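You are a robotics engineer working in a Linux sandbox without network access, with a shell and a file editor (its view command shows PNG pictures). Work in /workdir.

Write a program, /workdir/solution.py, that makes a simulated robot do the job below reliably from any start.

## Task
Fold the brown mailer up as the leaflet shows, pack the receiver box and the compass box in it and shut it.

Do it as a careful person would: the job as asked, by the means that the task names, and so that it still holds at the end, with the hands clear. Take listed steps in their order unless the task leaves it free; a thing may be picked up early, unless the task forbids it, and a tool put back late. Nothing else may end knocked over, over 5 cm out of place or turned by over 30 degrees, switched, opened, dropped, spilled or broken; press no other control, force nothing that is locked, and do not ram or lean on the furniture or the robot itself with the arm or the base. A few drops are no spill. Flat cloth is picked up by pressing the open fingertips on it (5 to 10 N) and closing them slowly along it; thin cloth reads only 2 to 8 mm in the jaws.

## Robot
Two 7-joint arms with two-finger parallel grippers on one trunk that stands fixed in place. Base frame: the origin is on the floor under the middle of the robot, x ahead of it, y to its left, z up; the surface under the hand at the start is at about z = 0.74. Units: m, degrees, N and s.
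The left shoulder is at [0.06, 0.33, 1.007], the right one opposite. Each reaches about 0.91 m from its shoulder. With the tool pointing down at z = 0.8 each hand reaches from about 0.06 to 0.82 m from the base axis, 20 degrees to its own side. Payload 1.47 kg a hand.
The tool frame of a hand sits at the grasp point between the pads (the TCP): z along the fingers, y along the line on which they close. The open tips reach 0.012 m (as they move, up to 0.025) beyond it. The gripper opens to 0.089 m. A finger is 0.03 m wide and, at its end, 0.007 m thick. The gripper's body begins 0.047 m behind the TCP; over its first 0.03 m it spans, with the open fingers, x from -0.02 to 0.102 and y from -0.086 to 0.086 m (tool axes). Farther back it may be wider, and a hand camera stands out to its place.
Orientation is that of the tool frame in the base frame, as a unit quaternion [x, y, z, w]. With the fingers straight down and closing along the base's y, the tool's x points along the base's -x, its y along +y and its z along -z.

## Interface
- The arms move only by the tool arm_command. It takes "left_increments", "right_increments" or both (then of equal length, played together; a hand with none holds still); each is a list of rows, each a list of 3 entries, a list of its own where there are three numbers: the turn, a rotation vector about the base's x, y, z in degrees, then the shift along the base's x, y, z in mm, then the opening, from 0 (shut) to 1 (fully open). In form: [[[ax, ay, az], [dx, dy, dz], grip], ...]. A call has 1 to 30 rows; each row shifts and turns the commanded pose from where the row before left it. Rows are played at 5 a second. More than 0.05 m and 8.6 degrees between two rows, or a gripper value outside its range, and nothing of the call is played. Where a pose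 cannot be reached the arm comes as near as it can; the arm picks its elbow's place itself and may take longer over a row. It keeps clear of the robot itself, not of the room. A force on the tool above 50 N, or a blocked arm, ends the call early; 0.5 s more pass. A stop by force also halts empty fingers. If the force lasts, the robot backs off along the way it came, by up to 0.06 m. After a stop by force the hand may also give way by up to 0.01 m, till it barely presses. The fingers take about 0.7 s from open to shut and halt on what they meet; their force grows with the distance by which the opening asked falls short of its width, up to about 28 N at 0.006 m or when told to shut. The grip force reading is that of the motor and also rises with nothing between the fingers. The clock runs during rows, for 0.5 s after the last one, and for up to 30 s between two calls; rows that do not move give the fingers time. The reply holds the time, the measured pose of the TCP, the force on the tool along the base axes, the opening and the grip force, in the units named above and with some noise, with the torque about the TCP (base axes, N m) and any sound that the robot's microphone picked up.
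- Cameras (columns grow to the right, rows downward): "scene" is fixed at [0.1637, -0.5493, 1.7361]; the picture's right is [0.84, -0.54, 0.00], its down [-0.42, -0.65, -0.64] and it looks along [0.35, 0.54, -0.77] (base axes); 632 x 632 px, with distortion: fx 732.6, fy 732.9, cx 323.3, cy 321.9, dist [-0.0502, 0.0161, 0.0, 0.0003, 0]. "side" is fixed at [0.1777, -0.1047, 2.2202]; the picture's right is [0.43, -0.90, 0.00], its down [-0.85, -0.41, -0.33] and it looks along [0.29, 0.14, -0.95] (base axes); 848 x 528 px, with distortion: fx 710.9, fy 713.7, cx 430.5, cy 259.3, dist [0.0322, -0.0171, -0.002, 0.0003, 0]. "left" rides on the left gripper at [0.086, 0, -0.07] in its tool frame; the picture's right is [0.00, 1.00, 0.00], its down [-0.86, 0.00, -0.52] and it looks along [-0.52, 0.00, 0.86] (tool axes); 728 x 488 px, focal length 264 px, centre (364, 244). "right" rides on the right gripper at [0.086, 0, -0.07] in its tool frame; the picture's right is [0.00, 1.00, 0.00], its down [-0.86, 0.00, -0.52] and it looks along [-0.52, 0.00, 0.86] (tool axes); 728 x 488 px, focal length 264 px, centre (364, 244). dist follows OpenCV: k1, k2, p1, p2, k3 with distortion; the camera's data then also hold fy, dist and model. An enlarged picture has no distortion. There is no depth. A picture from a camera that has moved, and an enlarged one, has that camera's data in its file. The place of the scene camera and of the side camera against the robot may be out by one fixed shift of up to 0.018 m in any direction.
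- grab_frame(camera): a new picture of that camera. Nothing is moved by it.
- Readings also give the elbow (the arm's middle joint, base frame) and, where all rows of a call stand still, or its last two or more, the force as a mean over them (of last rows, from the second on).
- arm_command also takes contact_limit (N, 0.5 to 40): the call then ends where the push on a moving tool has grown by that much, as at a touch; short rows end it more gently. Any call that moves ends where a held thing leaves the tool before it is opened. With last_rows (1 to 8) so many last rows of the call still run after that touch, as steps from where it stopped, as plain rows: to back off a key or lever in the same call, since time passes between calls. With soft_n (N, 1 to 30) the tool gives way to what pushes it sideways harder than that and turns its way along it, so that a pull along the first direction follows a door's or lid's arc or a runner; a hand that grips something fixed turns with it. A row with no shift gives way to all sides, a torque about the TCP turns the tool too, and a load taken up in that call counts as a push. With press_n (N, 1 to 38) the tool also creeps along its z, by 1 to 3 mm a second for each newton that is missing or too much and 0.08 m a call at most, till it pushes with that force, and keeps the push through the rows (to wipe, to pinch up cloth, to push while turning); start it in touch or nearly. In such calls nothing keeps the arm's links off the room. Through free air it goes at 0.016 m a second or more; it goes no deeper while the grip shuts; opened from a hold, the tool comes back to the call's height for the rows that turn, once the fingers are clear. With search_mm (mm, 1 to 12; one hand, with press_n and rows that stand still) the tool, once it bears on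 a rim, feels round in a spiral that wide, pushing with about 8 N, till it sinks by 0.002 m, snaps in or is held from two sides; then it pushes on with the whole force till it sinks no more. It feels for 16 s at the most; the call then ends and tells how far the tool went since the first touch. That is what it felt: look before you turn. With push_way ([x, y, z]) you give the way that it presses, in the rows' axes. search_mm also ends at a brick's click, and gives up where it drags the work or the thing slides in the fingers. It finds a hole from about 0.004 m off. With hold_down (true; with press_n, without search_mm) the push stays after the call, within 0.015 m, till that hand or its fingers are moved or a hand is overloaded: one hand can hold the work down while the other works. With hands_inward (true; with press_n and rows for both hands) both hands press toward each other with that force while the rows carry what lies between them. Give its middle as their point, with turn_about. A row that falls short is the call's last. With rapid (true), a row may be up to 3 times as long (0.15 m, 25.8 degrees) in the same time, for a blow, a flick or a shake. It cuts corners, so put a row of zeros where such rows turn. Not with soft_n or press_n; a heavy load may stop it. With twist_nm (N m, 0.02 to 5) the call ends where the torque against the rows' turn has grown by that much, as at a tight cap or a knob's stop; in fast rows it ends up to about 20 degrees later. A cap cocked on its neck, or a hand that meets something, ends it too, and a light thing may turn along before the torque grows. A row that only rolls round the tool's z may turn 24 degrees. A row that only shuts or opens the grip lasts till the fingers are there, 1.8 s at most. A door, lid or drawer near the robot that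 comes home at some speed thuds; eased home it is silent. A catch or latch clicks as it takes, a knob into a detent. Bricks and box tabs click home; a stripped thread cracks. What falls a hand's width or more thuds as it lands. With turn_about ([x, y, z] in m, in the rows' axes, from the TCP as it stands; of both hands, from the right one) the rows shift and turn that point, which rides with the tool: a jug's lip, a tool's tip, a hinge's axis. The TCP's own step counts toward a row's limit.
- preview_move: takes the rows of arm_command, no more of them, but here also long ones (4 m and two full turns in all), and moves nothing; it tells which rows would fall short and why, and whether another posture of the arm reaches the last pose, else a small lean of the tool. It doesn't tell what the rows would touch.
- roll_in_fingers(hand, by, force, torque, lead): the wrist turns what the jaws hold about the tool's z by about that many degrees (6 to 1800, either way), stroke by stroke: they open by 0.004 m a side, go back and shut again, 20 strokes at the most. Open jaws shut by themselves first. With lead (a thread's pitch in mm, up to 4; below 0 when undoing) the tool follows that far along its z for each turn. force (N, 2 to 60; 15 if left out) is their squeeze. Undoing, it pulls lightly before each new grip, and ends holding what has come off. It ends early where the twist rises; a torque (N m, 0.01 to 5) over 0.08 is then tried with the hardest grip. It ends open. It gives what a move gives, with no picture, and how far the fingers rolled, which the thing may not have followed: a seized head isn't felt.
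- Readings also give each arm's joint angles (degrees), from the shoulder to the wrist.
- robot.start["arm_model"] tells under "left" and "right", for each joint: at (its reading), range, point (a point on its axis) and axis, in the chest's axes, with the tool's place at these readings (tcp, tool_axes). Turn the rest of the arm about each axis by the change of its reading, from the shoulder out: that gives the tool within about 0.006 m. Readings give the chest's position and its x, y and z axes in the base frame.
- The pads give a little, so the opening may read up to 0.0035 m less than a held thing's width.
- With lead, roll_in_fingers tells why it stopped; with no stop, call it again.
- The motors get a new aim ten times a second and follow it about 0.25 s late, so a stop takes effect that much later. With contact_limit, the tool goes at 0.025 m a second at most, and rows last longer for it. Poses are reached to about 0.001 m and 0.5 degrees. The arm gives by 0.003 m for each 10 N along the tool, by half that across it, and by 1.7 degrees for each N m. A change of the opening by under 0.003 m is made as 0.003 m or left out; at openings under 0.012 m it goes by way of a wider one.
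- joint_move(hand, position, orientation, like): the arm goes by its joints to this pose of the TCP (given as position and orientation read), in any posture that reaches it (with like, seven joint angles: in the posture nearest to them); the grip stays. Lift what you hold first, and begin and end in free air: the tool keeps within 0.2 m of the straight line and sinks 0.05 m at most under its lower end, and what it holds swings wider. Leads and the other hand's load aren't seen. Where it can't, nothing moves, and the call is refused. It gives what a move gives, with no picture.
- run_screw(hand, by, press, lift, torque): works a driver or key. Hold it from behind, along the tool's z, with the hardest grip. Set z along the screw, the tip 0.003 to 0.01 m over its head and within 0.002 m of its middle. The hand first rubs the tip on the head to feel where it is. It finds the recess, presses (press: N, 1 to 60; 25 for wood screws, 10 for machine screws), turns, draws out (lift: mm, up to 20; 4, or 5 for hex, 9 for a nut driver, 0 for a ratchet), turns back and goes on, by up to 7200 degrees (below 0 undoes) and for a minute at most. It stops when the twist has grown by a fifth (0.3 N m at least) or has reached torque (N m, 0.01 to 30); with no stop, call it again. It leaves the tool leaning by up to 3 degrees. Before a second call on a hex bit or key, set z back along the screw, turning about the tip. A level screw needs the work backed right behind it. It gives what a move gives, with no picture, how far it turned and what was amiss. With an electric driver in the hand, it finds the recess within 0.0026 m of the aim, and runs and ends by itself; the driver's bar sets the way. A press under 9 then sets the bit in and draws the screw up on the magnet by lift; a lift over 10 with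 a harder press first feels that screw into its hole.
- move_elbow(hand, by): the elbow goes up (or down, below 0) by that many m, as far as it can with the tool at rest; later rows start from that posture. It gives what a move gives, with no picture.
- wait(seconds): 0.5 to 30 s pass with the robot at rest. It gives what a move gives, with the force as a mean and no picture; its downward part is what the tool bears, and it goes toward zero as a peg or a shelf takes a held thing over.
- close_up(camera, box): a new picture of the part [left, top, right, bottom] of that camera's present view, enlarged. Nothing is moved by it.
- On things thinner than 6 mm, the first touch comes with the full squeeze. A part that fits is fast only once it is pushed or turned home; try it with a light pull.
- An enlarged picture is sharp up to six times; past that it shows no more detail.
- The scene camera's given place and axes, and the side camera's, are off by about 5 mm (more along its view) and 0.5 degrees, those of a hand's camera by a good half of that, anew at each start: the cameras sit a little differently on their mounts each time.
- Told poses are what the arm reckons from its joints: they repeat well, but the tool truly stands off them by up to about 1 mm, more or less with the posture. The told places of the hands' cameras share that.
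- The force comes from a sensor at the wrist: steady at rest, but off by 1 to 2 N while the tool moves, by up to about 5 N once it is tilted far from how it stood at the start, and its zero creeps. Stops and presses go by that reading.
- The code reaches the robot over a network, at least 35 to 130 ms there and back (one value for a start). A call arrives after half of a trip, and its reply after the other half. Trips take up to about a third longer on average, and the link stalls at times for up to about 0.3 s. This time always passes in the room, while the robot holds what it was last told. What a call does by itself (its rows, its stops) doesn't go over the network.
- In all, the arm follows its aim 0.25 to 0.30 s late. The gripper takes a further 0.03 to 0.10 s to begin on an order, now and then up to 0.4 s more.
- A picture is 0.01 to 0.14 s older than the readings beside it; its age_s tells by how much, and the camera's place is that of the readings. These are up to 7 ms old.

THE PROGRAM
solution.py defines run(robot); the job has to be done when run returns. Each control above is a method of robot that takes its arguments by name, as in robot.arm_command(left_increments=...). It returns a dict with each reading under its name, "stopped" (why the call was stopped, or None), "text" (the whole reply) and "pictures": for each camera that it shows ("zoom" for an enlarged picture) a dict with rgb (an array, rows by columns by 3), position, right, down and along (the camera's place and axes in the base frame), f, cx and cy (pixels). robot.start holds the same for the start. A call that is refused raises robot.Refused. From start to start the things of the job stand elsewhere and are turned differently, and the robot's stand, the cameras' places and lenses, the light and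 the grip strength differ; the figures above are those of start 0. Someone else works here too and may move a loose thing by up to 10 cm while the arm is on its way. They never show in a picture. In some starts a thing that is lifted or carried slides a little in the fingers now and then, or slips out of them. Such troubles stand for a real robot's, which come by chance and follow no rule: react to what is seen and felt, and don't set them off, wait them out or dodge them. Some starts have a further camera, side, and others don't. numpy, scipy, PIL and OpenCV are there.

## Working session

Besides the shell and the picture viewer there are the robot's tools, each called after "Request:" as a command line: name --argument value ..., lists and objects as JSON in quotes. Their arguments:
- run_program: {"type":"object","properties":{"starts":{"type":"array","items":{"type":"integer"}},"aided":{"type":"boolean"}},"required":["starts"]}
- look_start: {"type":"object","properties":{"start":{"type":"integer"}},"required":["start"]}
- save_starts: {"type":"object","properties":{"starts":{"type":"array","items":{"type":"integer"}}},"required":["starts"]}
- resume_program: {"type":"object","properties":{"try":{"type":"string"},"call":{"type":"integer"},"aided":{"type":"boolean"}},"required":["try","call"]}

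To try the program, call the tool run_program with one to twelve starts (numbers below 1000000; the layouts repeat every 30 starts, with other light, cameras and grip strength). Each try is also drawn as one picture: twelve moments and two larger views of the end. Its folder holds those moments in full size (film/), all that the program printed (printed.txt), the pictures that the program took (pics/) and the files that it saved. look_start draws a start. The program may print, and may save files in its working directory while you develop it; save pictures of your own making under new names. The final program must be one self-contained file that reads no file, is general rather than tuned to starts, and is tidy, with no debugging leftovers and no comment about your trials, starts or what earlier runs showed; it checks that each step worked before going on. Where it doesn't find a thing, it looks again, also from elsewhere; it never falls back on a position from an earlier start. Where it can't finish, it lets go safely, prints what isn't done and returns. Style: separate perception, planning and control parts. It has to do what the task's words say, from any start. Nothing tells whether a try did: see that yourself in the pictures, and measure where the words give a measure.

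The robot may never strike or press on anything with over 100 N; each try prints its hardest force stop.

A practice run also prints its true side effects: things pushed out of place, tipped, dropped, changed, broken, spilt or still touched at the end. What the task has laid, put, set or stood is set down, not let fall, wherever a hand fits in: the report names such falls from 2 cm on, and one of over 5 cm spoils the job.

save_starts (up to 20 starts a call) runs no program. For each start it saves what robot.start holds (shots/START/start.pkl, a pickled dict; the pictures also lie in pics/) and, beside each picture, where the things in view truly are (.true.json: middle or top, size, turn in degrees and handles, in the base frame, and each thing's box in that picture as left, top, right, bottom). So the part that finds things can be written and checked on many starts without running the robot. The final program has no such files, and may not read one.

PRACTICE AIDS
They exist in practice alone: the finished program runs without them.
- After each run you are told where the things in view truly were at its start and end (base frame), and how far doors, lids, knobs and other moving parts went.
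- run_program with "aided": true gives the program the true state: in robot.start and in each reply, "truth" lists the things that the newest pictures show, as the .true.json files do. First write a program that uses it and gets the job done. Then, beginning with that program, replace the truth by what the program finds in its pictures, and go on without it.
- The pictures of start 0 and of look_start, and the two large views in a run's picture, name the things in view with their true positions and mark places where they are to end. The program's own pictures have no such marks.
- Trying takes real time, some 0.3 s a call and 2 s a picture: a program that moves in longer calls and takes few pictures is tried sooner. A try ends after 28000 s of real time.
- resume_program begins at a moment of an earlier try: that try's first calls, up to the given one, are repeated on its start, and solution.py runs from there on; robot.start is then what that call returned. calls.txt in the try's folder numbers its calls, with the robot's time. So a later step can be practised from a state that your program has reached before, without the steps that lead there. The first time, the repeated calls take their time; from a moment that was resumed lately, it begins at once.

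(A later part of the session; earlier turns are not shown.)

```bash
cd /workdir; cat src/a_geometry.py src/b_perception.py
```

```text
"""Folds the brown mailer, packs the receiver box and the compass box, and shuts it.

Lengths are in mm, angles in degrees and forces in N. The mailer's own frame lies on the
table under the middle of its base: x along the long side, y toward the lid, z up.
"""
from collections import namedtuple
from functools import partial
from itertools import chain, product

import cv2
import numpy as np
from scipy.optimize import least_squares
from scipy.spatial.distance import cdist
from scipy.spatial.transform import Rotation

# ======================================================================================
# Geometry
# ======================================================================================

X, Y, UP = np.eye(3)
HANDS = ("left", "right")
SIDE = {"left": -1, "right": 1}
OUTWARD = {"left": Y, "right": -Y}
OTHER = {"left": "right", "right": "left"}
TABLE = 740.0
JAW = 88.9
CAMERA_PLACE, CAMERA_TILT = np.array([86.0, 0, -70]), 31.2

CARD = 3.0
HALF_LENGTH, HALF_WIDTH = 93.2, 56.5
WALL = 59.0
EAR_X, WING_X = 90.0, 82.0
WALL_TOP, INNER_WALL = 6.8, 55.0
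LID, TUCK = 109.5, 52.0
LID_CREASE = np.array([0, HALF_WIDTH, CARD / 2 + WALL])

Pose = namedtuple("Pose", "p R gap")


class Trouble(Exception):
    """A step has not worked."""


def sin(a):
    return np.sin(np.radians(a))


def cos(a):
    return np.cos(np.radians(a))


def vec(*v):
    return np.array(v, float)


def unit(v):
    return np.asarray(v, float) / np.linalg.norm(v)


def wrap(a, period=360):
    return (a + period / 2) % period - period / 2


def turn(axis, angle):
    return Rotation.from_rotvec(unit(axis) * angle, degrees=True).as_matrix()


def turn_between(R0, R1):
    return Rotation.from_matrix(R1 @ R0.T).as_rotvec(degrees=True)


def steps(a, b, size):
    return np.linspace(a, b, int(np.ceil(abs(b - a) / size)) + 1)


def apart(a, b):
    """The most by which two poses differ, in mm or degrees."""
    return max(np.linalg.norm(a.p - b.p), np.linalg.norm(turn_between(a.R, b.R)), abs(a.gap - b.gap))


def shifted(pose, by):
    return pose._replace(p=pose.p + by)


def swung(pose, point, axis, angle):
    """The pose turned about the line through point along axis."""
    R = turn(axis, angle)
    return Pose(point + R @ (pose.p - point), R @ pose.R, pose.gap)


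def mirrored(pose, side):
    """A pose planned for the mailer's left side, for the given side."""
    if side < 0:
        return pose
    flip = np.diag([-1.0, 1, 1])
    return Pose(flip @ pose.p, flip @ pose.R @ np.diag([1.0, -1, 1]), pose.gap)


class Place:
    """Where a thing lies, how it is turned, and how high it is over the table."""

    def __init__(self, x, y, yaw, height=0.0):
        self.x, self.y, self.yaw, self.height = float(x), float(y), float(yaw), height
        self.origin, self.R = vec(x, y, TABLE + height), turn(UP, yaw)

    def point(self, p):
        return self.origin + np.asarray(p, float) @ self.R.T

    def local(self, p):
        return (np.asarray(p, float) - self.origin) @ self.R

    def pose(self, pose):
        return Pose(self.point(pose.p), self.R @ pose.R, pose.gap)

    def near(self, other, distance, angle):
        return np.hypot(self.x - other.x, self.y - other.y) < distance and abs(wrap(self.yaw - other.yaw)) < angle

    def moved(self, x, y, yaw=0.0, height=0.0):
        return Place(*self.point((x, y, 0))[:2], self.yaw + yaw, self.height + height)


# ======================================================================================
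# Perception: the things' outlines are fitted to the hand cameras' pictures
# ======================================================================================

Panel = namedtuple("Panel", "parent hinge outward outline")
Shape = namedtuple("Shape", "panels thickness tint vivid")
State = namedtuple("State", "place angles")
Fit = namedtuple("Fit", "state found share")


def both_halves(*half):
    return np.array([*half, *[(-x, y) for x, y in reversed(half)]], float)


def strip(x0, x1, y0, y1):
    return np.array([(x0, -y0), (x1, -y1), (x1, y1), (x0, y0)], float)


def mailer_panels():
    panels = {
        "base": Panel(None, 0, None, strip(-HALF_LENGTH, HALF_LENGTH, HALF_WIDTH, HALF_WIDTH)),
        "front": Panel("base", HALF_WIDTH, -Y, both_halves((90, -56.5), (90, -115.2), (11, -115.2), (9, -109), (4, -105))),
        "back": Panel("base", HALF_WIDTH, Y, both_halves((90, 56.5), (90, 115.5))),
        "lid": Panel("back", HALF_WIDTH + WALL, Y, both_halves((82, 115.5), (82, 225))),
        "tuck": Panel("lid", HALF_WIDTH + WALL + LID, Y, both_halves((76.5, 225), (76.5, 257), (74.5, 266), (66, 274), (55, 277))),
    }
    ear = np.array([(90, 58), (138, 58), (142, 63), (142, 97), (116, 111), (90, 113)], float)
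    wing = np.array([(82, 218), (131.3, 200.5), (131.3, 164), (121, 147), (108, 132), (94, 121.5), (82, 118)], float)
    top, inner = HALF_LENGTH + WALL, HALF_LENGTH + WALL + WALL_TOP
    tabbed = both_halves((53.5, inner), (50.5, 215.5), (40, 215.5), (38, 218.3), (21, 218.3), (19, 215.5))[:, ::-1]
    for hand, side in SIDE.items():
        for name, parent, hinge, outline in (
                ("front ear", "front", EAR_X, ear * (1, -1)), ("back ear", "back", EAR_X, ear), ("wing", "lid", WING_X, wing),
                ("wall", "base", HALF_LENGTH, strip(HALF_LENGTH, top, 57, 57)),
                ("top", hand + " wall", top, strip(top, inner, 53.5, 53.5)),
                ("inner", hand + " top", inner, tabbed)):
            panels[f"{hand} {name}"] = Panel(parent, hinge, X * side, outline * (side, 1))
    return panels


def box_shape(length, width, height, tint):
    return Shape({"base": Panel(None, 0, None, strip(-length / 2, length / 2, width / 2, width / 2))}, height, tint, True)


MAILER = Shape(mailer_panels(), CARD, vec(0.20, -0.26), False)
BOX_WIDTH = {"receiver": 45, "compass": 52}
BOXES = {"receiver": box_shape(75, BOX_WIDTH["receiver"], 16, vec(-0.10, 0.16)),
         "compass": box_shape(56, BOX_WIDTH["compass"], 17, vec(0.2, -0.025))}


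def panel_frames(shape, state):
    """For each panel, the turn and the shift that bring it from the flat blank to where it is."""
    frames = {}
    for name, panel in shape.panels.items():
        R, t = frames[panel.parent] if panel.parent else (state.place.R, state.place.origin)
        if state.angles.get(name):
            crease = panel.outward * panel.hinge + UP * CARD / 2
            fold = turn(np.cross(panel.outward, UP), state.angles[name])
            R, t = R @ fold, t + R @ (crease - fold @ crease)
        frames[name] = R, t
    return frames


def faces(shape, state):
    """The polygons that bound the thing."""
    for name, (R, t) in panel_frames(shape, state).items():
        outline = shape.panels[name].outline
        under = np.c_[outline, np.zeros(len(outline))] @ R.T + t
        over = under + R[:, 2] * shape.thickness
        yield under
        yield over
        yield from np.stack([under, over, np.roll(over, 1, 0), np.roll(under, 1, 0)], axis=1)


def rim(shape, spacing):
    """Points round each panel's two faces in the flat blank: panel numbers, points and tangents."""
    numbers, points, tangents = [], [], []
    for number, panel in enumerate(shape.panels.values()):
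        for a, b in zip(panel.outline, np.roll(panel.outline, 1, 0)):
            count = round(np.linalg.norm(b - a) / spacing)
            for share, z in product((np.arange(count) + 0.5) / max(count, 1), (0, shape.thickness)):
                numbers.append(number)
                points.append((*(a + share * (b - a)), z))
                tangents.append((*unit(b - a), 0))
    return np.array(numbers), np.array(points), np.array(tangents)


def posed(shape, state, numbers, points):
    R, t = map(np.array, zip(*panel_frames(shape, state).values()))
    return np.einsum("nij,nj->ni", R[numbers], points) + t[numbers]


def sampled(image, pixels):
    """The image's values at these places, zero outside it."""
    flat = pixels.reshape(len(pixels), -1, 2).astype(np.float32)
    return cv2.remap(image, flat, None, cv2.INTER_LINEAR).reshape(pixels.shape[:-1])


class Camera:
    """What is known of a hand's camera: how it sits on its mount, and the table's colour in it."""

    def __init__(self):
        self.mount, self.table = np.zeros(6), None


class View:
    """One picture. Colours are taken as log ratios against the table's, which light and shade leave alone."""

    def __init__(self, picture, camera, bodies):
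        self.camera, self.f = camera, picture["f"]
        self.centre = vec(picture["cx"], picture["cy"]) - 0.5
        self.eye = np.array(picture["position"]) * 1000
        self.axes = Rotation.from_matrix([picture[axis] for axis in ("right", "down", "along")]).as_matrix()
        logs = np.log(cv2.GaussianBlur(picture["rgb"].astype(np.float32), (0, 0), 0.6) + 4)
        light, colour = logs[..., 1], logs[..., ::2] - logs[..., 1:2]
        ground = self.ground(light.shape)
        self.known = (light > 3) & ~self.hidden(light.shape, bodies)
        if camera.table is None:
            middle = self.known & (np.abs(ground[..., :2] - (650, 0)) < (170, 450)).all(axis=2) & (light > 4)
            camera.table = self.commonest(colour[middle]), np.median(light[middle])
        table, brightness = camera.table
        for reach in (0.07, 0.04):
            near = self.known & (light > brightness - 0.7) & (np.linalg.norm(colour - table, axis=2) < reach)
            table = colour[near].mean(axis=0) if near.sum() > 3000 else table
        self.colour, self.light = colour - np.float32(table), light - brightness

    @staticmethod
    def commonest(colours):
        counts, reds, blues = np.histogram2d(*colours.T, bins=30, range=((-0.18, 0.12), (-0.25, 0.05)))
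        red, blue = np.unravel_index(cv2.GaussianBlur(counts, (0, 0), 1.5).argmax(), counts.shape)
        return vec(reds[red], blues[blue]) + 0.005

    def frame(self, mount=None):
        mount = self.camera.mount if mount is None else mount
        return self.eye + mount[:3] @ self.axes, Rotation.from_rotvec(mount[3:], degrees=True).as_matrix() @ self.axes

    def project(self, points, mount=None):
        """The points' pixels and depths."""
        eye, axes = self.frame(mount)
        local = (points - eye) @ axes.T
        depth = np.maximum(local[..., 2], 20)
        return self.centre + self.f * local[..., :2] / depth[..., None], depth

    def ground(self, size):
        """Where each pixel's ray meets the table's plane."""
        eye, axes = self.frame()
        rows, columns = np.indices(size)
        rays = np.dstack([(columns - self.centre[0]) / self.f, (rows - self.centre[1]) / self.f, np.ones(size)]) @ axes
        return eye + rays * ((eye[2] - TABLE) / np.maximum(-rays[..., 2:], 1e-3))

    def hidden(self, size, bodies):
        """The pixels that the hand's own shut fingers or the given spheres cover."""
        mask = np.zeros(size, np.uint8)
        cv2.fillPoly(mask, [np.int32(both_halves((22, 22), (50, 100), (120, 160), (200, 175), (300, 250)) + self.centre)], 1)
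        for pixel, depth, radius in zip(*self.project(bodies[:, :3]), bodies[:, 3]):
            if depth > radius:
                cv2.circle(mask, tuple(map(int, pixel)), int(self.f * radius / depth), 1, -1)
        return mask > 0

    def confined(self, edge):
        """This view without what lies before the table's edge, where the floor may look like card."""
        self.known &= self.ground(self.known.shape)[..., 0] > edge + 5
        return self

    def bare(self):
        """Where the table itself shows."""
        smooth = cv2.GaussianBlur(self.colour, (0, 0), 1)
        return np.float32(self.known & (np.linalg.norm(smooth, axis=2) < 0.05) & (self.light > -0.9))

    def evidence(self, shape):
        """1 where the colour is the thing's, -1 where it is not, 0 where nothing can be told.
        A vivid thing is mostly stronger than its tint, and ends where its colour has fallen off."""
        tint = shape.tint
        share = self.colour @ np.float32(tint / (tint @ tint))
        stray = np.abs(self.colour @ np.float32(unit((-tint[1], tint[0]))))
        share[stray > 0.05 + 0.45 * np.linalg.norm(tint) * np.abs(share)] = 0
        if shape.vivid:
            share /= np.maximum(1, 0.8 * cv2.dilate(cv2.medianBlur(share, 3), np.ones((7, 7))))
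        return np.clip(2 * share - 1, -1, 1) * self.known

    def silhouette(self, shape, state, scale=1):
        mask = np.zeros(np.multiply(self.known.shape, scale), np.uint8)
        for face in faces(shape, state):
            pixels = (self.project(face)[0] + 0.5) * scale - 0.5
            cv2.fillPoly(mask, [np.int32(pixels * 16)], 1, shift=4)
        return mask

    def contour(self, shape, state, spacing=5):
        """The points of the rim that lie on the thing's outline, with their pixels and outward normals."""
        numbers, points, tangents = rim(shape, spacing)
        pixels = self.project(posed(shape, state, numbers, points))[0]
        along = self.project(posed(shape, state, numbers, points + tangents))[0] - pixels
        normals = along[:, ::-1] * (1, -1) / np.maximum(np.linalg.norm(along, axis=1, keepdims=True), 1e-6)
        probes = pixels[:, None] + normals[:, None] * vec(-4, -2, -0.6, 0.6, 2, 4)[:, None]
        covered = sampled(np.float32(self.silhouette(shape, state, 3)), (probes + 0.5) * 3 - 0.5) > 0.5
        outward = covered[:, 1:3].all(axis=1) & ~covered[:, 3:].any(axis=1)
        inward = covered[:, 3:5].all(axis=1) & ~covered[:, :3].any(axis=1)
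        normals[inward] *= -1
        keep = outward | inward
        return numbers[keep], points[keep], pixels[keep], normals[keep]


def find_edges(evidence, pixels, normals, reach):
    """How far along each normal the thing ends, whether it was found to, and whether that could be told."""
    offsets = np.arange(-reach - 3, reach + 3.1, 0.5)
    profiles = sampled(evidence, pixels[:, None] + normals[:, None] * offsets[:, None])
    windows = np.lib.stride_tricks.sliding_window_view(profiles, 13, axis=1)
    drops = windows[..., :6].mean(axis=2) - windows[..., 7:].mean(axis=2)
    best = (drops - 0.02 * np.abs(offsets[6:-6])).argmax(axis=1)
    rows = np.arange(len(best))
    where = offsets[best + 6] + windows[rows, best, 3:10].sum(axis=1) / 4
    return where, drops[rows, best] > 1.2, (windows[:, 2 * reach] != 0).all(axis=1)


def fit_outline(views, shape, state, loose=(), calibrate=False, reaches=(10, 5, 3, 3)):
    """Refines the thing's place, its loose creases and, if asked, the cameras' mounts."""
    cameras = list(dict.fromkeys(view.camera for view in views)) if calibrate else []
    evidence = [view.evidence(shape) for view in views]
    prior = np.r_[state.place.x, state.place.y, state.place.yaw, 0, [state.angles.get(name, 0) for name in loose], np.zeros(6 * len(cameras))]
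    spread = np.r_[30, 30, 10, 0.1, [3] * len(loose), [0.7, 0.7, 1.5, 0.08, 0.08, 0.08] * len(cameras)]
    values = np.r_[prior[:4 + len(loose)], *(camera.mount for camera in cameras)]

    def unpack(v):
        return State(Place(*v[:3], state.place.height), {**state.angles, **dict(zip(loose, v[4:]))}), dict(zip(cameras, v[4 + len(loose):].reshape(-1, 6)))

    def misfit(v):
        guess, mounts = unpack(v)
        errors = [(v - prior) / spread]
        for view, numbers, points, normals, edges in matches:
            pixels = view.project(posed(shape, guess, numbers, points), mounts.get(view.camera))[0]
            error = ((pixels - edges) * normals).sum(axis=1) + v[3]
            errors.append(error / (1 + (2 * error / reach) ** 2) ** 0.35)
        return np.concatenate(errors)

    for reach in reaches:
        matches, tested = [], 0
        for view, image in zip(views, evidence):
            numbers, points, pixels, normals = view.contour(shape, unpack(values)[0])
            if len(numbers):
                where, found, told = find_edges(image, pixels, normals, reach)
                matches.append((view, numbers[found], points[found], normals[found], (pixels + normals * where[:, None])[found]))
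                tested += (found | told).sum()
        values = least_squares(misfit, values, x_scale=np.minimum(spread, 1), max_nfev=6).x
        for camera, mount in unpack(values)[1].items():
            camera.mount = mount
    close = int((np.abs(misfit(values)[len(values):]) < 1.2).sum())
    return Fit(unpack(values)[0], close, close / max(tested, 1))


def search_place(views, shape, state, span, yaw_span, step):
    """The place within these spans at which the thing's outline suits the pictures best."""
    size = max(np.abs(panel.outline).max() for panel in shape.panels.values())
    shifts = np.array([(x, y, 0) for x in steps(-span[0], span[0], step) for y in steps(-span[1], span[1], step)])
    yaws = steps(-yaw_span, yaw_span, np.degrees(1.3 * step / size))
    scores = np.zeros((len(yaws), len(shifts)))
    for view in views:
        numbers, points, _, normals = view.contour(shape, state, size / 14)
        if not len(numbers):
            continue
        image, middles = view.evidence(shape), posed(shape, state, numbers, points) - state.place.origin
        outward = normals @ view.frame()[1][:2] * step * 0.8
        for score, yaw in zip(scores, yaws):
            for side in (-1, 1):
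                probes = (middles + side * outward) @ turn(UP, yaw).T + state.place.origin
                score -= side * sampled(image, view.project(shifts[:, None] + probes)[0]).sum(axis=1)
    yaw, shift = np.unravel_index(scores.argmax(), scores.shape)
    return state._replace(place=Place(*(state.place.origin + shifts[shift])[:2], state.place.yaw + yaws[yaw], state.place.height))


def merit(fit):
    return fit.share * min(fit.found, 60)


def search_table(views, shape, size):
    """The thing's best fit from searches round the largest patches of its colour."""
    reach = Table.GRID[:150, 35:-35] + UP * shape.thickness
    seen = np.max([sampled(view.evidence(shape), view.project(reach)[0]) for view in views], axis=0)
    patches, fits = cv2.GaussianBlur(np.maximum(seen, 0), (0, 0), size / 3 / Table.CELL), []
    while len(fits) < 4 and not any(fit.share > 0.75 and fit.found > 20 for fit in fits):
        spot = reach.reshape(-1, 3)[patches.argmax()]
        patches[np.linalg.norm(reach - spot, axis=2) < size] = 0
        state = search_place(views, shape, State(Place(*spot[:2], 0), {}), (size / 2, size / 2), 180, 3 + size / 25)
        fits.append(fit_outline(views, shape, state))
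    return max(fits, key=merit)


def search_box(views, shape, place, span):
    """A box's best fit within span of this place. Its length and width may be much alike, so both ways are tried."""
    place = search_place(views, shape, State(place, {}), (span, span), 90, 6).place
    return max((fit_outline(views, shape, State(place.moved(0, 0, yaw), {})) for yaw in (0, 90)), key=merit)


def search_mailer(views, state):
    """The state of a mailer that has been moved. Its outline changes as it turns, so several turns are tried."""
    guesses = [state._replace(place=state.place.moved(0, 0, yaw)) for yaw in (0, -30, 30)]
    guesses = [search_place(views, MAILER, guess, (120, 120), 20, 12) for guess in guesses]
    guesses = [search_place(views, MAILER, guess, (30, 30), 12, 6) for guess in guesses]
    return max((fit_outline(views, MAILER, guess) for guess in guesses), key=lambda fit: fit.found).state


def spot_inside(view, shape, mailer):
    """Where a box shows between the mailer's walls, in its frame; None unless all of it is there."""
    grid = np.stack(np.meshgrid(np.arange(-130, 131), np.arange(-90, 91), [CARD + shape.thickness]), -1)[:, :, 0]
    seen = sampled(cv2.GaussianBlur(view.evidence(shape), (0, 0), 1.5), view.project(mailer.point(grid))[0]) > 0.5
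    within = (np.abs(grid[..., :2]) < (HALF_LENGTH, HALF_WIDTH + 5)).all(axis=2)
    top = np.prod(np.ptp(shape.panels["base"].outline, axis=0))
    log(f'inside {seen[within].sum() / top:.2f} {seen[~within].sum() / top:.2f}', *([] if not seen.any() else [np.percentile(grid[seen], (3, 97), axis=0).mean(axis=0)]))
    if seen[within].sum() < 0.2 * top or seen[~within].sum() > 0.15 * top:
        return None
    return np.percentile(grid[seen & within], (3, 97), axis=0).mean(axis=0) * (1, 1, 0)


def search_angle(views, shape, state, name, angles):
    """The one of these angles at which the crease suits the pictures best."""
    evidence = [view.evidence(shape) for view in views]

    def score(angle):
        guess = state._replace(angles={**state.angles, name: angle})
        return sum(image[view.silhouette(shape, guess) > 0].sum() for view, image in zip(views, evidence))
    return max(angles, key=score)


class Table:
    """A map of the table top from above."""
    CELL = 4.0
    GRID = np.stack(np.meshgrid(np.arange(200, 1000, CELL), np.arange(-700, 700, CELL), [TABLE], indexing="ij"), -1)[:, :, 0]

    def __init__(self, views):
        self.bare = np.max([sampled(view.bare(), view.project(self.GRID)[0]) for view in views], axis=0) > 0.6
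        rows = self.bare[:, np.abs(self.GRID[0, :, 1]) < 420].sum(axis=1)
        rise = np.convolve(rows, (1, 1, 1, 0, -1, -1, -1), "same")
        self.edge = self.GRID[np.argmax(rise[:90]), 0, 0]

    def cells(self, points):
        return np.int32(np.round((np.asarray(points)[..., 1::-1] - self.GRID[0, 0, 1::-1]) / self.CELL))

    def cover(self, polygons):
        mask = np.zeros(self.bare.shape, np.uint8)
        for polygon in polygons:
            cv2.fillPoly(mask, [self.cells(polygon)], 1)
        return mask > 0

    def distance(self, mask):
        """For each cell, how far the nearest cell of the mask is."""
        return cv2.distanceTransform(np.uint8(~mask), cv2.DIST_L2, 5) * self.CELL

    def at(self, values, points):
        return sampled(values, self.cells(points)[:, None])[:, 0]

    def clear(self, things):
        """Notes that these things may be moved: what else is not bare table is in the way."""
        movable = self.distance(self.cover(face for thing in things for face in faces(*thing))) < 14
        taken = ~self.bare & ~movable & (self.GRID[..., 0] > self.edge + 8)
        self.room = self.distance(cv2.morphologyEx(np.uint8(taken), cv2.MORPH_OPEN, np.ones((3, 3))) > 0)
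```

```bash
cd /workdir; cat src/c_plan.py
```

```text
# ======================================================================================
# Planning: the arms' postures, and the fingers' paths in the mailer's frame
# ======================================================================================

HAND_SHAPE = [((0, 0, 8), (0, 0, -25), 16), ((0, -36, -45), (0, 36, -45), 17), ((0, -25, -72), (0, 25, -72), 28),
              ((0, 0, -105), (0, 0, -260), 48), ((40, 0, -120), (92, 0, -85), 18), ((-35, 0, -100), (-35, 0, -115), 22)]
LEAST_BEND = 38
BOX_ROOM = 55
LANE = 265
CARRY_HEIGHT = 15
BESIDE_NOTCH = -42
Block = namedtuple("Block", "place low high")


def clearance(spheres, block):
    """The least distance between a set of spheres and a block."""
    centres = block.place.local(spheres[:, :3])
    return (np.linalg.norm(centres - np.clip(centres, block.low, block.high), axis=1) - spheres[:, 3]).min()


def chained(links):
    """Spheres (x, y, z, radius) along links that are given by their ends and their radius."""
    return np.array([[*centre, radius] for a, b, radius in links for centre in np.linspace(a, b, 6)])


def hand_body(p, R):
    return chained((p + R @ a, p + R @ b, radius) for a, b, radius in HAND_SHAPE)


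class Kinematics:
    """One arm's joints."""

    def __init__(self, start, hand):
        model, chest = start["arm_model"][hand], np.array(start["chest position"]) * 1000
        frame = np.array(start["chest axes"]).T
        self.side, self.zero, self.range = SIDE[hand], np.array(model["at"]), np.array(model["range"])
        self.range[3, 0] = LEAST_BEND
        self.points = np.array(model["point"]) @ frame.T * 1000 + chest
        self.axes = np.array([frame @ unit(a) for a in model["axis"]])
        self.tcp = frame @ np.array(model["tcp"]) * 1000 + chest
        self.tool = Rotation.from_matrix(frame @ np.array(model["tool_axes"]).T).as_matrix()

    def forward(self, q):
        """The tool's place and axes, and a point on each joint's axis with that axis."""
        turns = Rotation.from_rotvec(self.axes * np.radians(q - self.zero)[:, None]).as_matrix()
        R, t, points, axes = np.eye(3), np.zeros(3), np.empty((7, 3)), np.empty((7, 3))
        for i in range(7):
            points[i], axes[i] = R @ self.points[i] + t, R @ self.axes[i]
            R = R @ turns[i]
            t = points[i] - R @ self.points[i]
        return R @ self.tcp + t, R @ self.tool, points, axes

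    def inverse(self, pose, q, relax=0):
        """Joint angles near q for the pose, or None. The first relax steps untwist the arm."""
        q = np.array(q, float)
        for step in range(relax + 15):
            p, R, points, axes = self.forward(q)
            error = np.r_[(pose.p - p) / 300, np.radians(turn_between(R, pose.R))]
            if step >= relax and np.linalg.norm(error) < 1e-3:
                return q
            J = np.vstack([np.cross(axes, p - points).T / 300, axes.T])
            inverse = J.T @ np.linalg.inv(J @ J.T + 1e-4 * np.eye(6))
            dq = inverse @ error
            if step < relax:
                dq -= (np.eye(7) - inverse @ J) @ np.radians(q * vec(0, 0, 0.3, 0, 0.09, 0, 0.03))
            dq *= min(1, 0.4 / np.abs(dq).max())
            q = np.clip(q + np.degrees(dq), self.range[:, 0] + 2, self.range[:, 1] - 2)
        return None

    def body(self, q):
        """Spheres that cover the arm and its shut hand."""
        p, R, points, axes = self.forward(q)
        elbow, wrist, across = points[3], points[5], axes[5] * self.side
        bend = wrist - axes[4] * np.sign(axes[4] @ (wrist - elbow)) * 180
        links = [(points[1], elbow, 62), (elbow, bend, 50), (bend, wrist - across * 70, 42),
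                 (wrist - across * 70, wrist + across * 10, 48), (wrist, p - R[:, 2] * 260, 50)]
        return np.vstack([chained(links), hand_body(p, R)])

    def strain(self, q):
        margin = np.minimum(q - self.range[:, 0], self.range[:, 1] - q)
        return abs(q[2]) + 0.3 * abs(q[4]) + 0.2 * abs(q[6]) + 4 * np.maximum(0, 25 - margin).sum()

    def posture(self, poses):
        """(strain, joint angles) of the easiest posture from which all the poses can be followed."""
        away = poses[0].p - self.points[0]
        bearing = np.degrees(np.arctan2(away[1], away[0])) * self.side
        best = np.inf, None
        for (twist, bend), roll in product(((0, 60), (-80, 60), (80, 60), (-130, -60), (130, -60)), (0, -120, 120)):
            first = q = self.inverse(poses[0], (bearing, 20, 0, 80, twist, bend, roll), relax=25)
            worst = 0
            for pose in poses:
                q = None if q is None or worst > best[0] else self.inverse(pose, q)
                worst = np.inf if q is None else max(worst, self.strain(q))
            if worst < best[0]:
                best = worst, first
        return best

    def detours(self, here, q_here, there, q_there, blocks, other):
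        """How far both ends of a move by the joints may draw back, with the joint angles at its end.
        The shortest that keeps clear of the blocks and of the other arm comes first."""
        cramped = []
        for distance in (0, 70, 140, 210, 280):
            away = (UP * 0.8 - Y * self.side * 0.6) * distance
            q0, q1 = self.inverse(shifted(here, away), q_here), self.inverse(shifted(there, away), q_there)
            if distance == 0:
                q0, q1 = q_here, q_there
            if q0 is None or q1 is None:
                break
            swept = np.vstack([self.body(q) for q in np.linspace(q0, q1, 20)])
            room = min((cdist(swept[:, :3], other[:, :3]) - swept[:, 3:] - other[:, 3]).min(), *(clearance(swept, block) for block in blocks))
            if room > 25:
                yield away, q1
            else:
                cramped.append((room - distance / 100, away, q1))
        yield from (option[1:] for option in sorted(cramped, key=lambda option: -option[0]))


def tip_depth(gap):
    """How far the fingertips reach beyond the TCP at this opening."""
    return np.sqrt(55 ** 2 - (gap / 2 - 9) ** 2) - 30.2


def aimed(wrist, camera):
    """Tool axes for the directions from the fingertips to the wrist and to the camera's side."""
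    z = -unit(wrist)
    x = unit(camera - z * (camera @ z))
    return np.column_stack([x, np.cross(z, x), z])


def leaning(toward, angle):
    return UP * cos(angle) + unit(toward) * sin(angle)


def tips_at(point, R, gap=0.0, offset=(0, 0, 0)):
    """The pose that puts the middle of the fingertips, plus an offset in tool axes, at the point."""
    return Pose(point - R @ (vec(0, 0, tip_depth(gap)) + offset), R, gap)


def touching(point, normal, R):
    """The pose in which the shut fingertips, pushing along normal, touch a plane at the point."""
    corners = np.array([(x, y, -4) for x in (-12, 12) for y in (-6.5, 6.5)])
    n = R.T @ normal
    reach = corners @ n
    weights = np.exp((reach - reach.max()) / 2)
    corner = weights @ corners / weights.sum()
    return tips_at(point, R, 0.0, corner + n * (reach.max() - corner @ n + 4 * np.hypot(n[0], n[2])))


def viewpoint(eye, target, up):
    """The pose in which the hand's camera looks from eye at target, with up at the picture's top."""
    along = unit(target - eye)
    R = aimed(-along, up) @ turn(Y, CAMERA_TILT)
    return Pose(eye - R @ CAMERA_PLACE, R, 0.0)


def flap_axes(outward, angle):
    """Along a flap that is raised by angle, and the way it goes on."""
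    return outward * cos(angle) + UP * sin(angle), UP * cos(angle) - outward * sin(angle)


def edge_lift(angle, radius, camera, roll=0.0):
    """The fingers' flat side, leaning over the front wall's edge, carries that edge up by friction.
    They follow the wall's first turn by the share roll."""
    R = aimed(leaning(Y, 6 + roll * min(angle, 20)), camera)
    along, ahead = flap_axes(-Y, angle)
    edge = vec(BESIDE_NOTCH, -HALF_WIDTH, CARD / 2) + along * radius - ahead * CARD / 2
    return tips_at(edge, R, 0.0, (0, 6.5 * np.sign(R[:, 1] @ Y), 0))


def flap_push(hinge, outward, length, angle, lean, depth, gap=0.0):
    """The fingers' narrow side pushes a flap up: first on its edge, then on its face."""
    R = aimed(leaning(outward, lean), outward)
    along, ahead = flap_axes(outward, angle)
    if angle < 90 - lean:
        pose = tips_at(hinge + along * length - ahead * CARD / 2, R, gap, (-16, 0, -4 - depth))
    else:
        pose = tips_at(hinge + along * (length - depth) - ahead * (4 + CARD / 2), R, gap, (-12, 0, -4))
    floor = touching(UP, -UP, R).p[2]
    return shifted(pose, UP * max(0, floor - pose.p[2]))


def front_wall_push(angle):
    return flap_push(vec(BESIDE_NOTCH, -HALF_WIDTH, CARD / 2), -Y, WALL, angle,
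                     np.interp(angle, (20, 60), (22, 30)), np.interp(angle, (45, 65, 90, 120), (7, 18, 20, 12)), 24.0)


def front_wall_pinch(x, lean, angle=90, gap=0.0):
    """The jaws astride the front wall, from the left; the wall stands at angle."""
    pose = tips_at(vec(x, -HALF_WIDTH, 30), aimed(leaning(-X, lean), X))._replace(gap=gap)
    return swung(pose, vec(0, -HALF_WIDTH, CARD / 2), X, 90 - angle)


def card_press(x, y, wrist, gap=0.0):
    """The fingertips on the flat card, leaning over their narrow side."""
    pose = touching(vec(x, y, CARD), -UP, aimed(wrist, wrist * vec(1, 1, 0)))
    return Pose(pose.p + pose.R[:, 2] * (tip_depth(0) - tip_depth(gap)), pose.R, gap)


def lid_push(angle, overlap=25):
    """The fingers lie under the lid's left wing and swing the lid and the back wall forward."""
    along, ahead = flap_axes(Y, angle)
    wrist = leaning(-X, 60)
    crossing = vec(-128, HALF_WIDTH, CARD / 2) + along * 126.5 - ahead * 20
    pose = tips_at(crossing - wrist * 25 / sin(60), aimed(wrist, UP))
    floor = touching(UP * 2, -UP, pose.R).p[2]
    return shifted(pose, UP * max(0, floor - pose.p[2]) + X * (overlap - 25))


def lid_press(angle):
    """The fingertips press on the lid near its hinge and overfold the back wall."""
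    along, ahead = flap_axes(Y, angle)
    return touching(vec(-66, HALF_WIDTH, CARD / 2) + along * 88 - ahead * CARD / 2, ahead, aimed(vec(-0.75, 0.3, 0.6), UP))


def corner_push(hinge, inward, angle, radius, R):
    """The fingertips swing a flap that points to the left round an upright crease."""
    along, ahead = -X * cos(angle) + inward * sin(angle), X * sin(angle) + inward * cos(angle)
    return touching(hinge + along * radius - ahead * CARD / 2, ahead, R)


def ear_push(end, angle, wall):
    """Folds in the left ear of the front wall (end -1) or the back wall (end 1)."""
    rise, inward = flap_axes(end * Y, wall)
    R = aimed(leaning(-X, 50) - Y * (0.15 if end > 0 else 0), -Y)
    return corner_push(vec(-EAR_X, end * HALF_WIDTH, CARD / 2) + rise * 22, inward, angle, 40, R)


def wall_pinch(y, height, lean, gap=0.0):
    """The jaws astride the left ears or the finished left wall."""
    return tips_at(vec(-EAR_X, y, height), aimed(leaning(-Y, lean), -Y))._replace(gap=gap)


def side_wall_lift(angle):
    """The right-hand finger's back lies under the left side wall's end and raises it."""
    along, ahead = flap_axes(-X, angle)
    lean, reach = np.interp(angle, (45, 90), (40, 30)), WALL + WALL_TOP + INNER_WALL
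    R, gap = aimed(leaning(-X, lean), -Y), 14.0
    inward = np.sign(R[:, 1] @ X)
    depth = np.interp(angle, (20, 45), (15, 18))
    hinge = vec(-HALF_LENGTH, -28, CARD / 2) - ahead * CARD / 2
    if angle < 90 - lean:
        pose = tips_at(hinge + along * reach, R, gap, (0, inward * (gap / 2 + 10), -depth))
    else:
        pose = tips_at(hinge + along * (reach - depth), R, gap, (0, inward * (gap / 2 + 6.5), 0))
    floor = tips_at(UP * 2, R, gap, (0, -inward * (gap / 2 + 6.5), 0)).p[2]
    return shifted(pose, UP * max(0, floor - pose.p[2]))


def side_wall_roll(angle):
    """One finger rolls the left inner wall over by angle while the other backs the outer wall."""
    fold = vec(-HALF_LENGTH, -28, CARD / 2 + WALL)
    top = min(angle, 90)
    hinge = fold + (UP * cos(top) + X * sin(top)) * WALL_TOP
    along, ahead = UP * cos(angle) + X * sin(angle), X * cos(angle) - UP * sin(angle)
    contact = hinge + along * np.interp(angle, (0, 90, 120, 160), (37, 35, 37, 46)) - ahead * CARD / 2
    lean = np.interp(angle, (0, 90, 160), (30, 20, -5))
    R = aimed(leaning(-X, lean), -Y)
    inward = np.sign(R[:, 1] @ X)
    edge = np.interp(angle, (60, 80), (6.5, 0))
    back = -HALF_LENGTH - np.interp(angle, (80, 110, 145, 160), (10, CARD / 2, CARD / 2, 5))
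    gap = max(14.0 if angle < 90 else 0.0, (contact[0] - back) / cos(lean) - edge)
    return tips_at(contact, R, gap, (0, inward * (gap / 2 + edge), 0))


def curled_wall_lift(angle):
    """The jaws, set as half way through the roll, raise a side wall that has sprung back curled."""
    return swung(side_wall_roll(75), vec(-HALF_LENGTH, 0, CARD / 2), Y, angle - 90)


def wall_top_press(x):
    return tips_at(vec(x, -15, WALL + CARD + 1), aimed(UP, -Y))


def box_grasp(place, width):
    """The jaws shut across a box that stands at this place."""
    return tips_at(place.point(UP * 6), aimed(UP, place.R @ X), width)._replace(gap=0.0)


def box_touch(spot):
    """The fingertips low over a spot in or beside the mailer, leaning away from its walls and its lid."""
    away = spot - np.clip(spot, vec(-HALF_LENGTH, -HALF_WIDTH, 0), vec(HALF_LENGTH, HALF_WIDTH, 0))
    if away.any():
        return touching(spot + UP * 10, -UP, aimed(leaning(away, 25), away))
    return touching(np.clip(spot, (-55, -25, 12), (55, 20, 12)), -UP, aimed(leaning(-Y, 12), -Y))


def low_way(start, goal, yaw):
    """The places that a box passes just over the table while it turns by yaw."""
    count = int(max(np.linalg.norm(goal - start.origin) / 60, abs(yaw) / 45)) + 2
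    return [Place(*p[:2], start.yaw + a, CARRY_HEIGHT) for p, a in zip(np.linspace(start.origin, goal, count), np.linspace(0, yaw, count))]


def parking_ways(box, spot):
    """For either way of gripping a box, the places that it passes on its way aside."""
    return [[start, *low_way(start, spot.origin, 0)] for start in (box, box.moved(0, 0, 180))]


def packing_ways(box, mailer, slot):
    """For each way of gripping and turning a box, the places that it passes: out round the lid's wing,
    in to the side wall, and over that to above the slot, which is an x in the mailer's frame."""
    x, y, _ = mailer.local(box.origin)
    side, ways = np.sign(x), []
    for yaw in wrap(mailer.yaw - 90 - box.yaw, 180) + vec(-180, 0, 180):
        last = np.clip(yaw, -25, 25)
        start = Place(box.x, box.y, mailer.yaw - 90 - yaw)
        out = low_way(start, mailer.point((side * max(abs(x), LANE), y, 0)), 0)
        along = low_way(out[-1], mailer.point((side * LANE, -15, 0)), yaw - last)
        over = [mailer.moved(*p) for p in ((side * 165, -15, -90 - last, CARRY_HEIGHT), (side * 150, -15, -90 - last, 76), (slot, -5, -90, 76))]
        ways.append([start, *out, *along[1:], *over])
    return ways


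def lid_axes(angle):
    """Along the lid, and the way it shuts; at 0 it stands upright."""
    return flap_axes(Y, 90 + angle)


def tuck_pinch(angle, lid=0.0, gap=0.0):
    """The jaws on the tuck flap's left end."""
    along, _ = lid_axes(lid + angle)
    crease = LID_CREASE + lid_axes(lid)[0] * LID
    return tips_at(crease + along * 27 - X * 48, aimed(-X, -along))._replace(gap=gap)


def wing_push(angle, lid):
    """Folds in the left wing of the lid."""
    rise, inward = lid_axes(lid)
    return corner_push(LID_CREASE - X * WING_X + rise * 60, inward, angle, 35, aimed(leaning(-X, 80), -Y))


def wall_press():
    """The fingers lie on the left wall's top, clear of the wing."""
    R = aimed(leaning(-X, 68), -Y)
    return tips_at(vec(-90, -12, WALL + CARD), R, 0.0, (0, -6.5 * np.sign(R[:, 1] @ UP), 0))


def lid_shut(lid, tuck=None, reach=38.0, lean=0.0, gap=85.0, camera=X):
    """The rear fingertip bears on the lid; with tuck, the front one folds the tuck flap that far."""
    along, ahead = lid_axes(lid)
    crease = LID_CREASE + along * LID - X * 12
    rear = crease - along * reach - ahead * CARD / 2
    if tuck is not None:
        along, ahead = lid_axes(lid + tuck)
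        gap, lean = np.linalg.norm(crease + along * reach - ahead * CARD / 2 - rear), lid + tuck / 2 - 90
    R = aimed(leaning(-Y, lean), camera)
    return tips_at(rear, R, gap, (0, np.sign(R[:, 1] @ Y) * gap / 2, 0))


def drag_way(start, goal):
    """The places that the mailer passes: first it is slid, then it is turned."""
    slide = np.linspace((start.x, start.y), (goal.x, goal.y), 6)
    return [Place(x, y, start.yaw) for x, y in slide] + \
           [Place(goal.x, goal.y, start.yaw + a) for a in steps(0, wrap(goal.yaw - start.yaw), 10)[1:]]


def patch(place, x0, x1, y0, y1):
    return place.point([(x0, y0, 0), (x1, y0, 0), (x1, y1, 0), (x0, y1, 0)])


def inner_place(table, goal):
    """Where the mailer goes once its lid no longer lies on the table."""
    return Place(max(510, table.edge + 95), goal.y, goal.yaw)


def needed_ground(table, start, goal):
    """The parts of the table that the mailer and the fingers sweep."""
    blank = [face for face in faces(MAILER, State(Place(0, 0, 0), {})) if np.ptp(face[:, 2]) == 0]
    ground = [place.point(face) for place in drag_way(start, goal) for face in blank]
    ground += [patch(start, -85, 85, -180, -110), patch(goal, -270, -120, 150, 220)]
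    ground += [patch(place, -220, 220, -70, 70) for place in drag_way(goal, inner_place(table, goal))]
    return ground + [patch(inner_place(table, goal), *span) for span in ((-290, 290, -95, 100), (-170, 170, 100, 140))]


def folding_place(table, start, boxes):
    """Where to lay the blank: front wall toward the robot, clear of what is on the table."""
    outline = np.vstack([np.c_[panel.outline, np.zeros(len(panel.outline))] for panel in MAILER.panels.values()])

    def cost(goal):
        points = np.vstack([place.point(outline) for place in drag_way(start, goal)[2:]])
        crowded = max(0, 24 - table.at(table.room, points).min())
        free = table.distance(table.cover(needed_ground(table, start, goal)))
        in_the_way = sum(table.at(free, [box.origin])[0] < BOX_ROOM for box in boxes)
        return 40 * crowded + 60 * in_the_way + abs(goal.y) + 0.4 * abs(goal.x - 490) + max(0, table.edge + 90 - goal.x)
    return min((Place(table.edge + x, y, -90) for x in (58, 70, 85, 100, 120) for y in range(-75, 76, 25)), key=cost)


def parking_place(table, ground, box, hand):
    """The nearest spot on the hand's side where the box is out of the way, or None if it is so already."""
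    free = table.distance(table.cover(ground))
    if table.at(free, [box.origin])[0] >= BOX_ROOM:
        return None
    shoulder = vec(60, 0, TABLE) + OUTWARD[hand] * 330
    short = np.maximum(0, BOX_ROOM + 20 - free) + np.maximum(0, 75 - table.room) + np.maximum(0, table.edge + 65 - table.GRID[..., 0])
    far = np.maximum(0, np.linalg.norm(table.GRID - shoulder, axis=2) - 680)
    cost = 20 * (short + far) + np.linalg.norm(table.GRID - box.origin, axis=2)
    return Place(*table.GRID.reshape(-1, 3)[cost.argmin(), :2], box.yaw)
```

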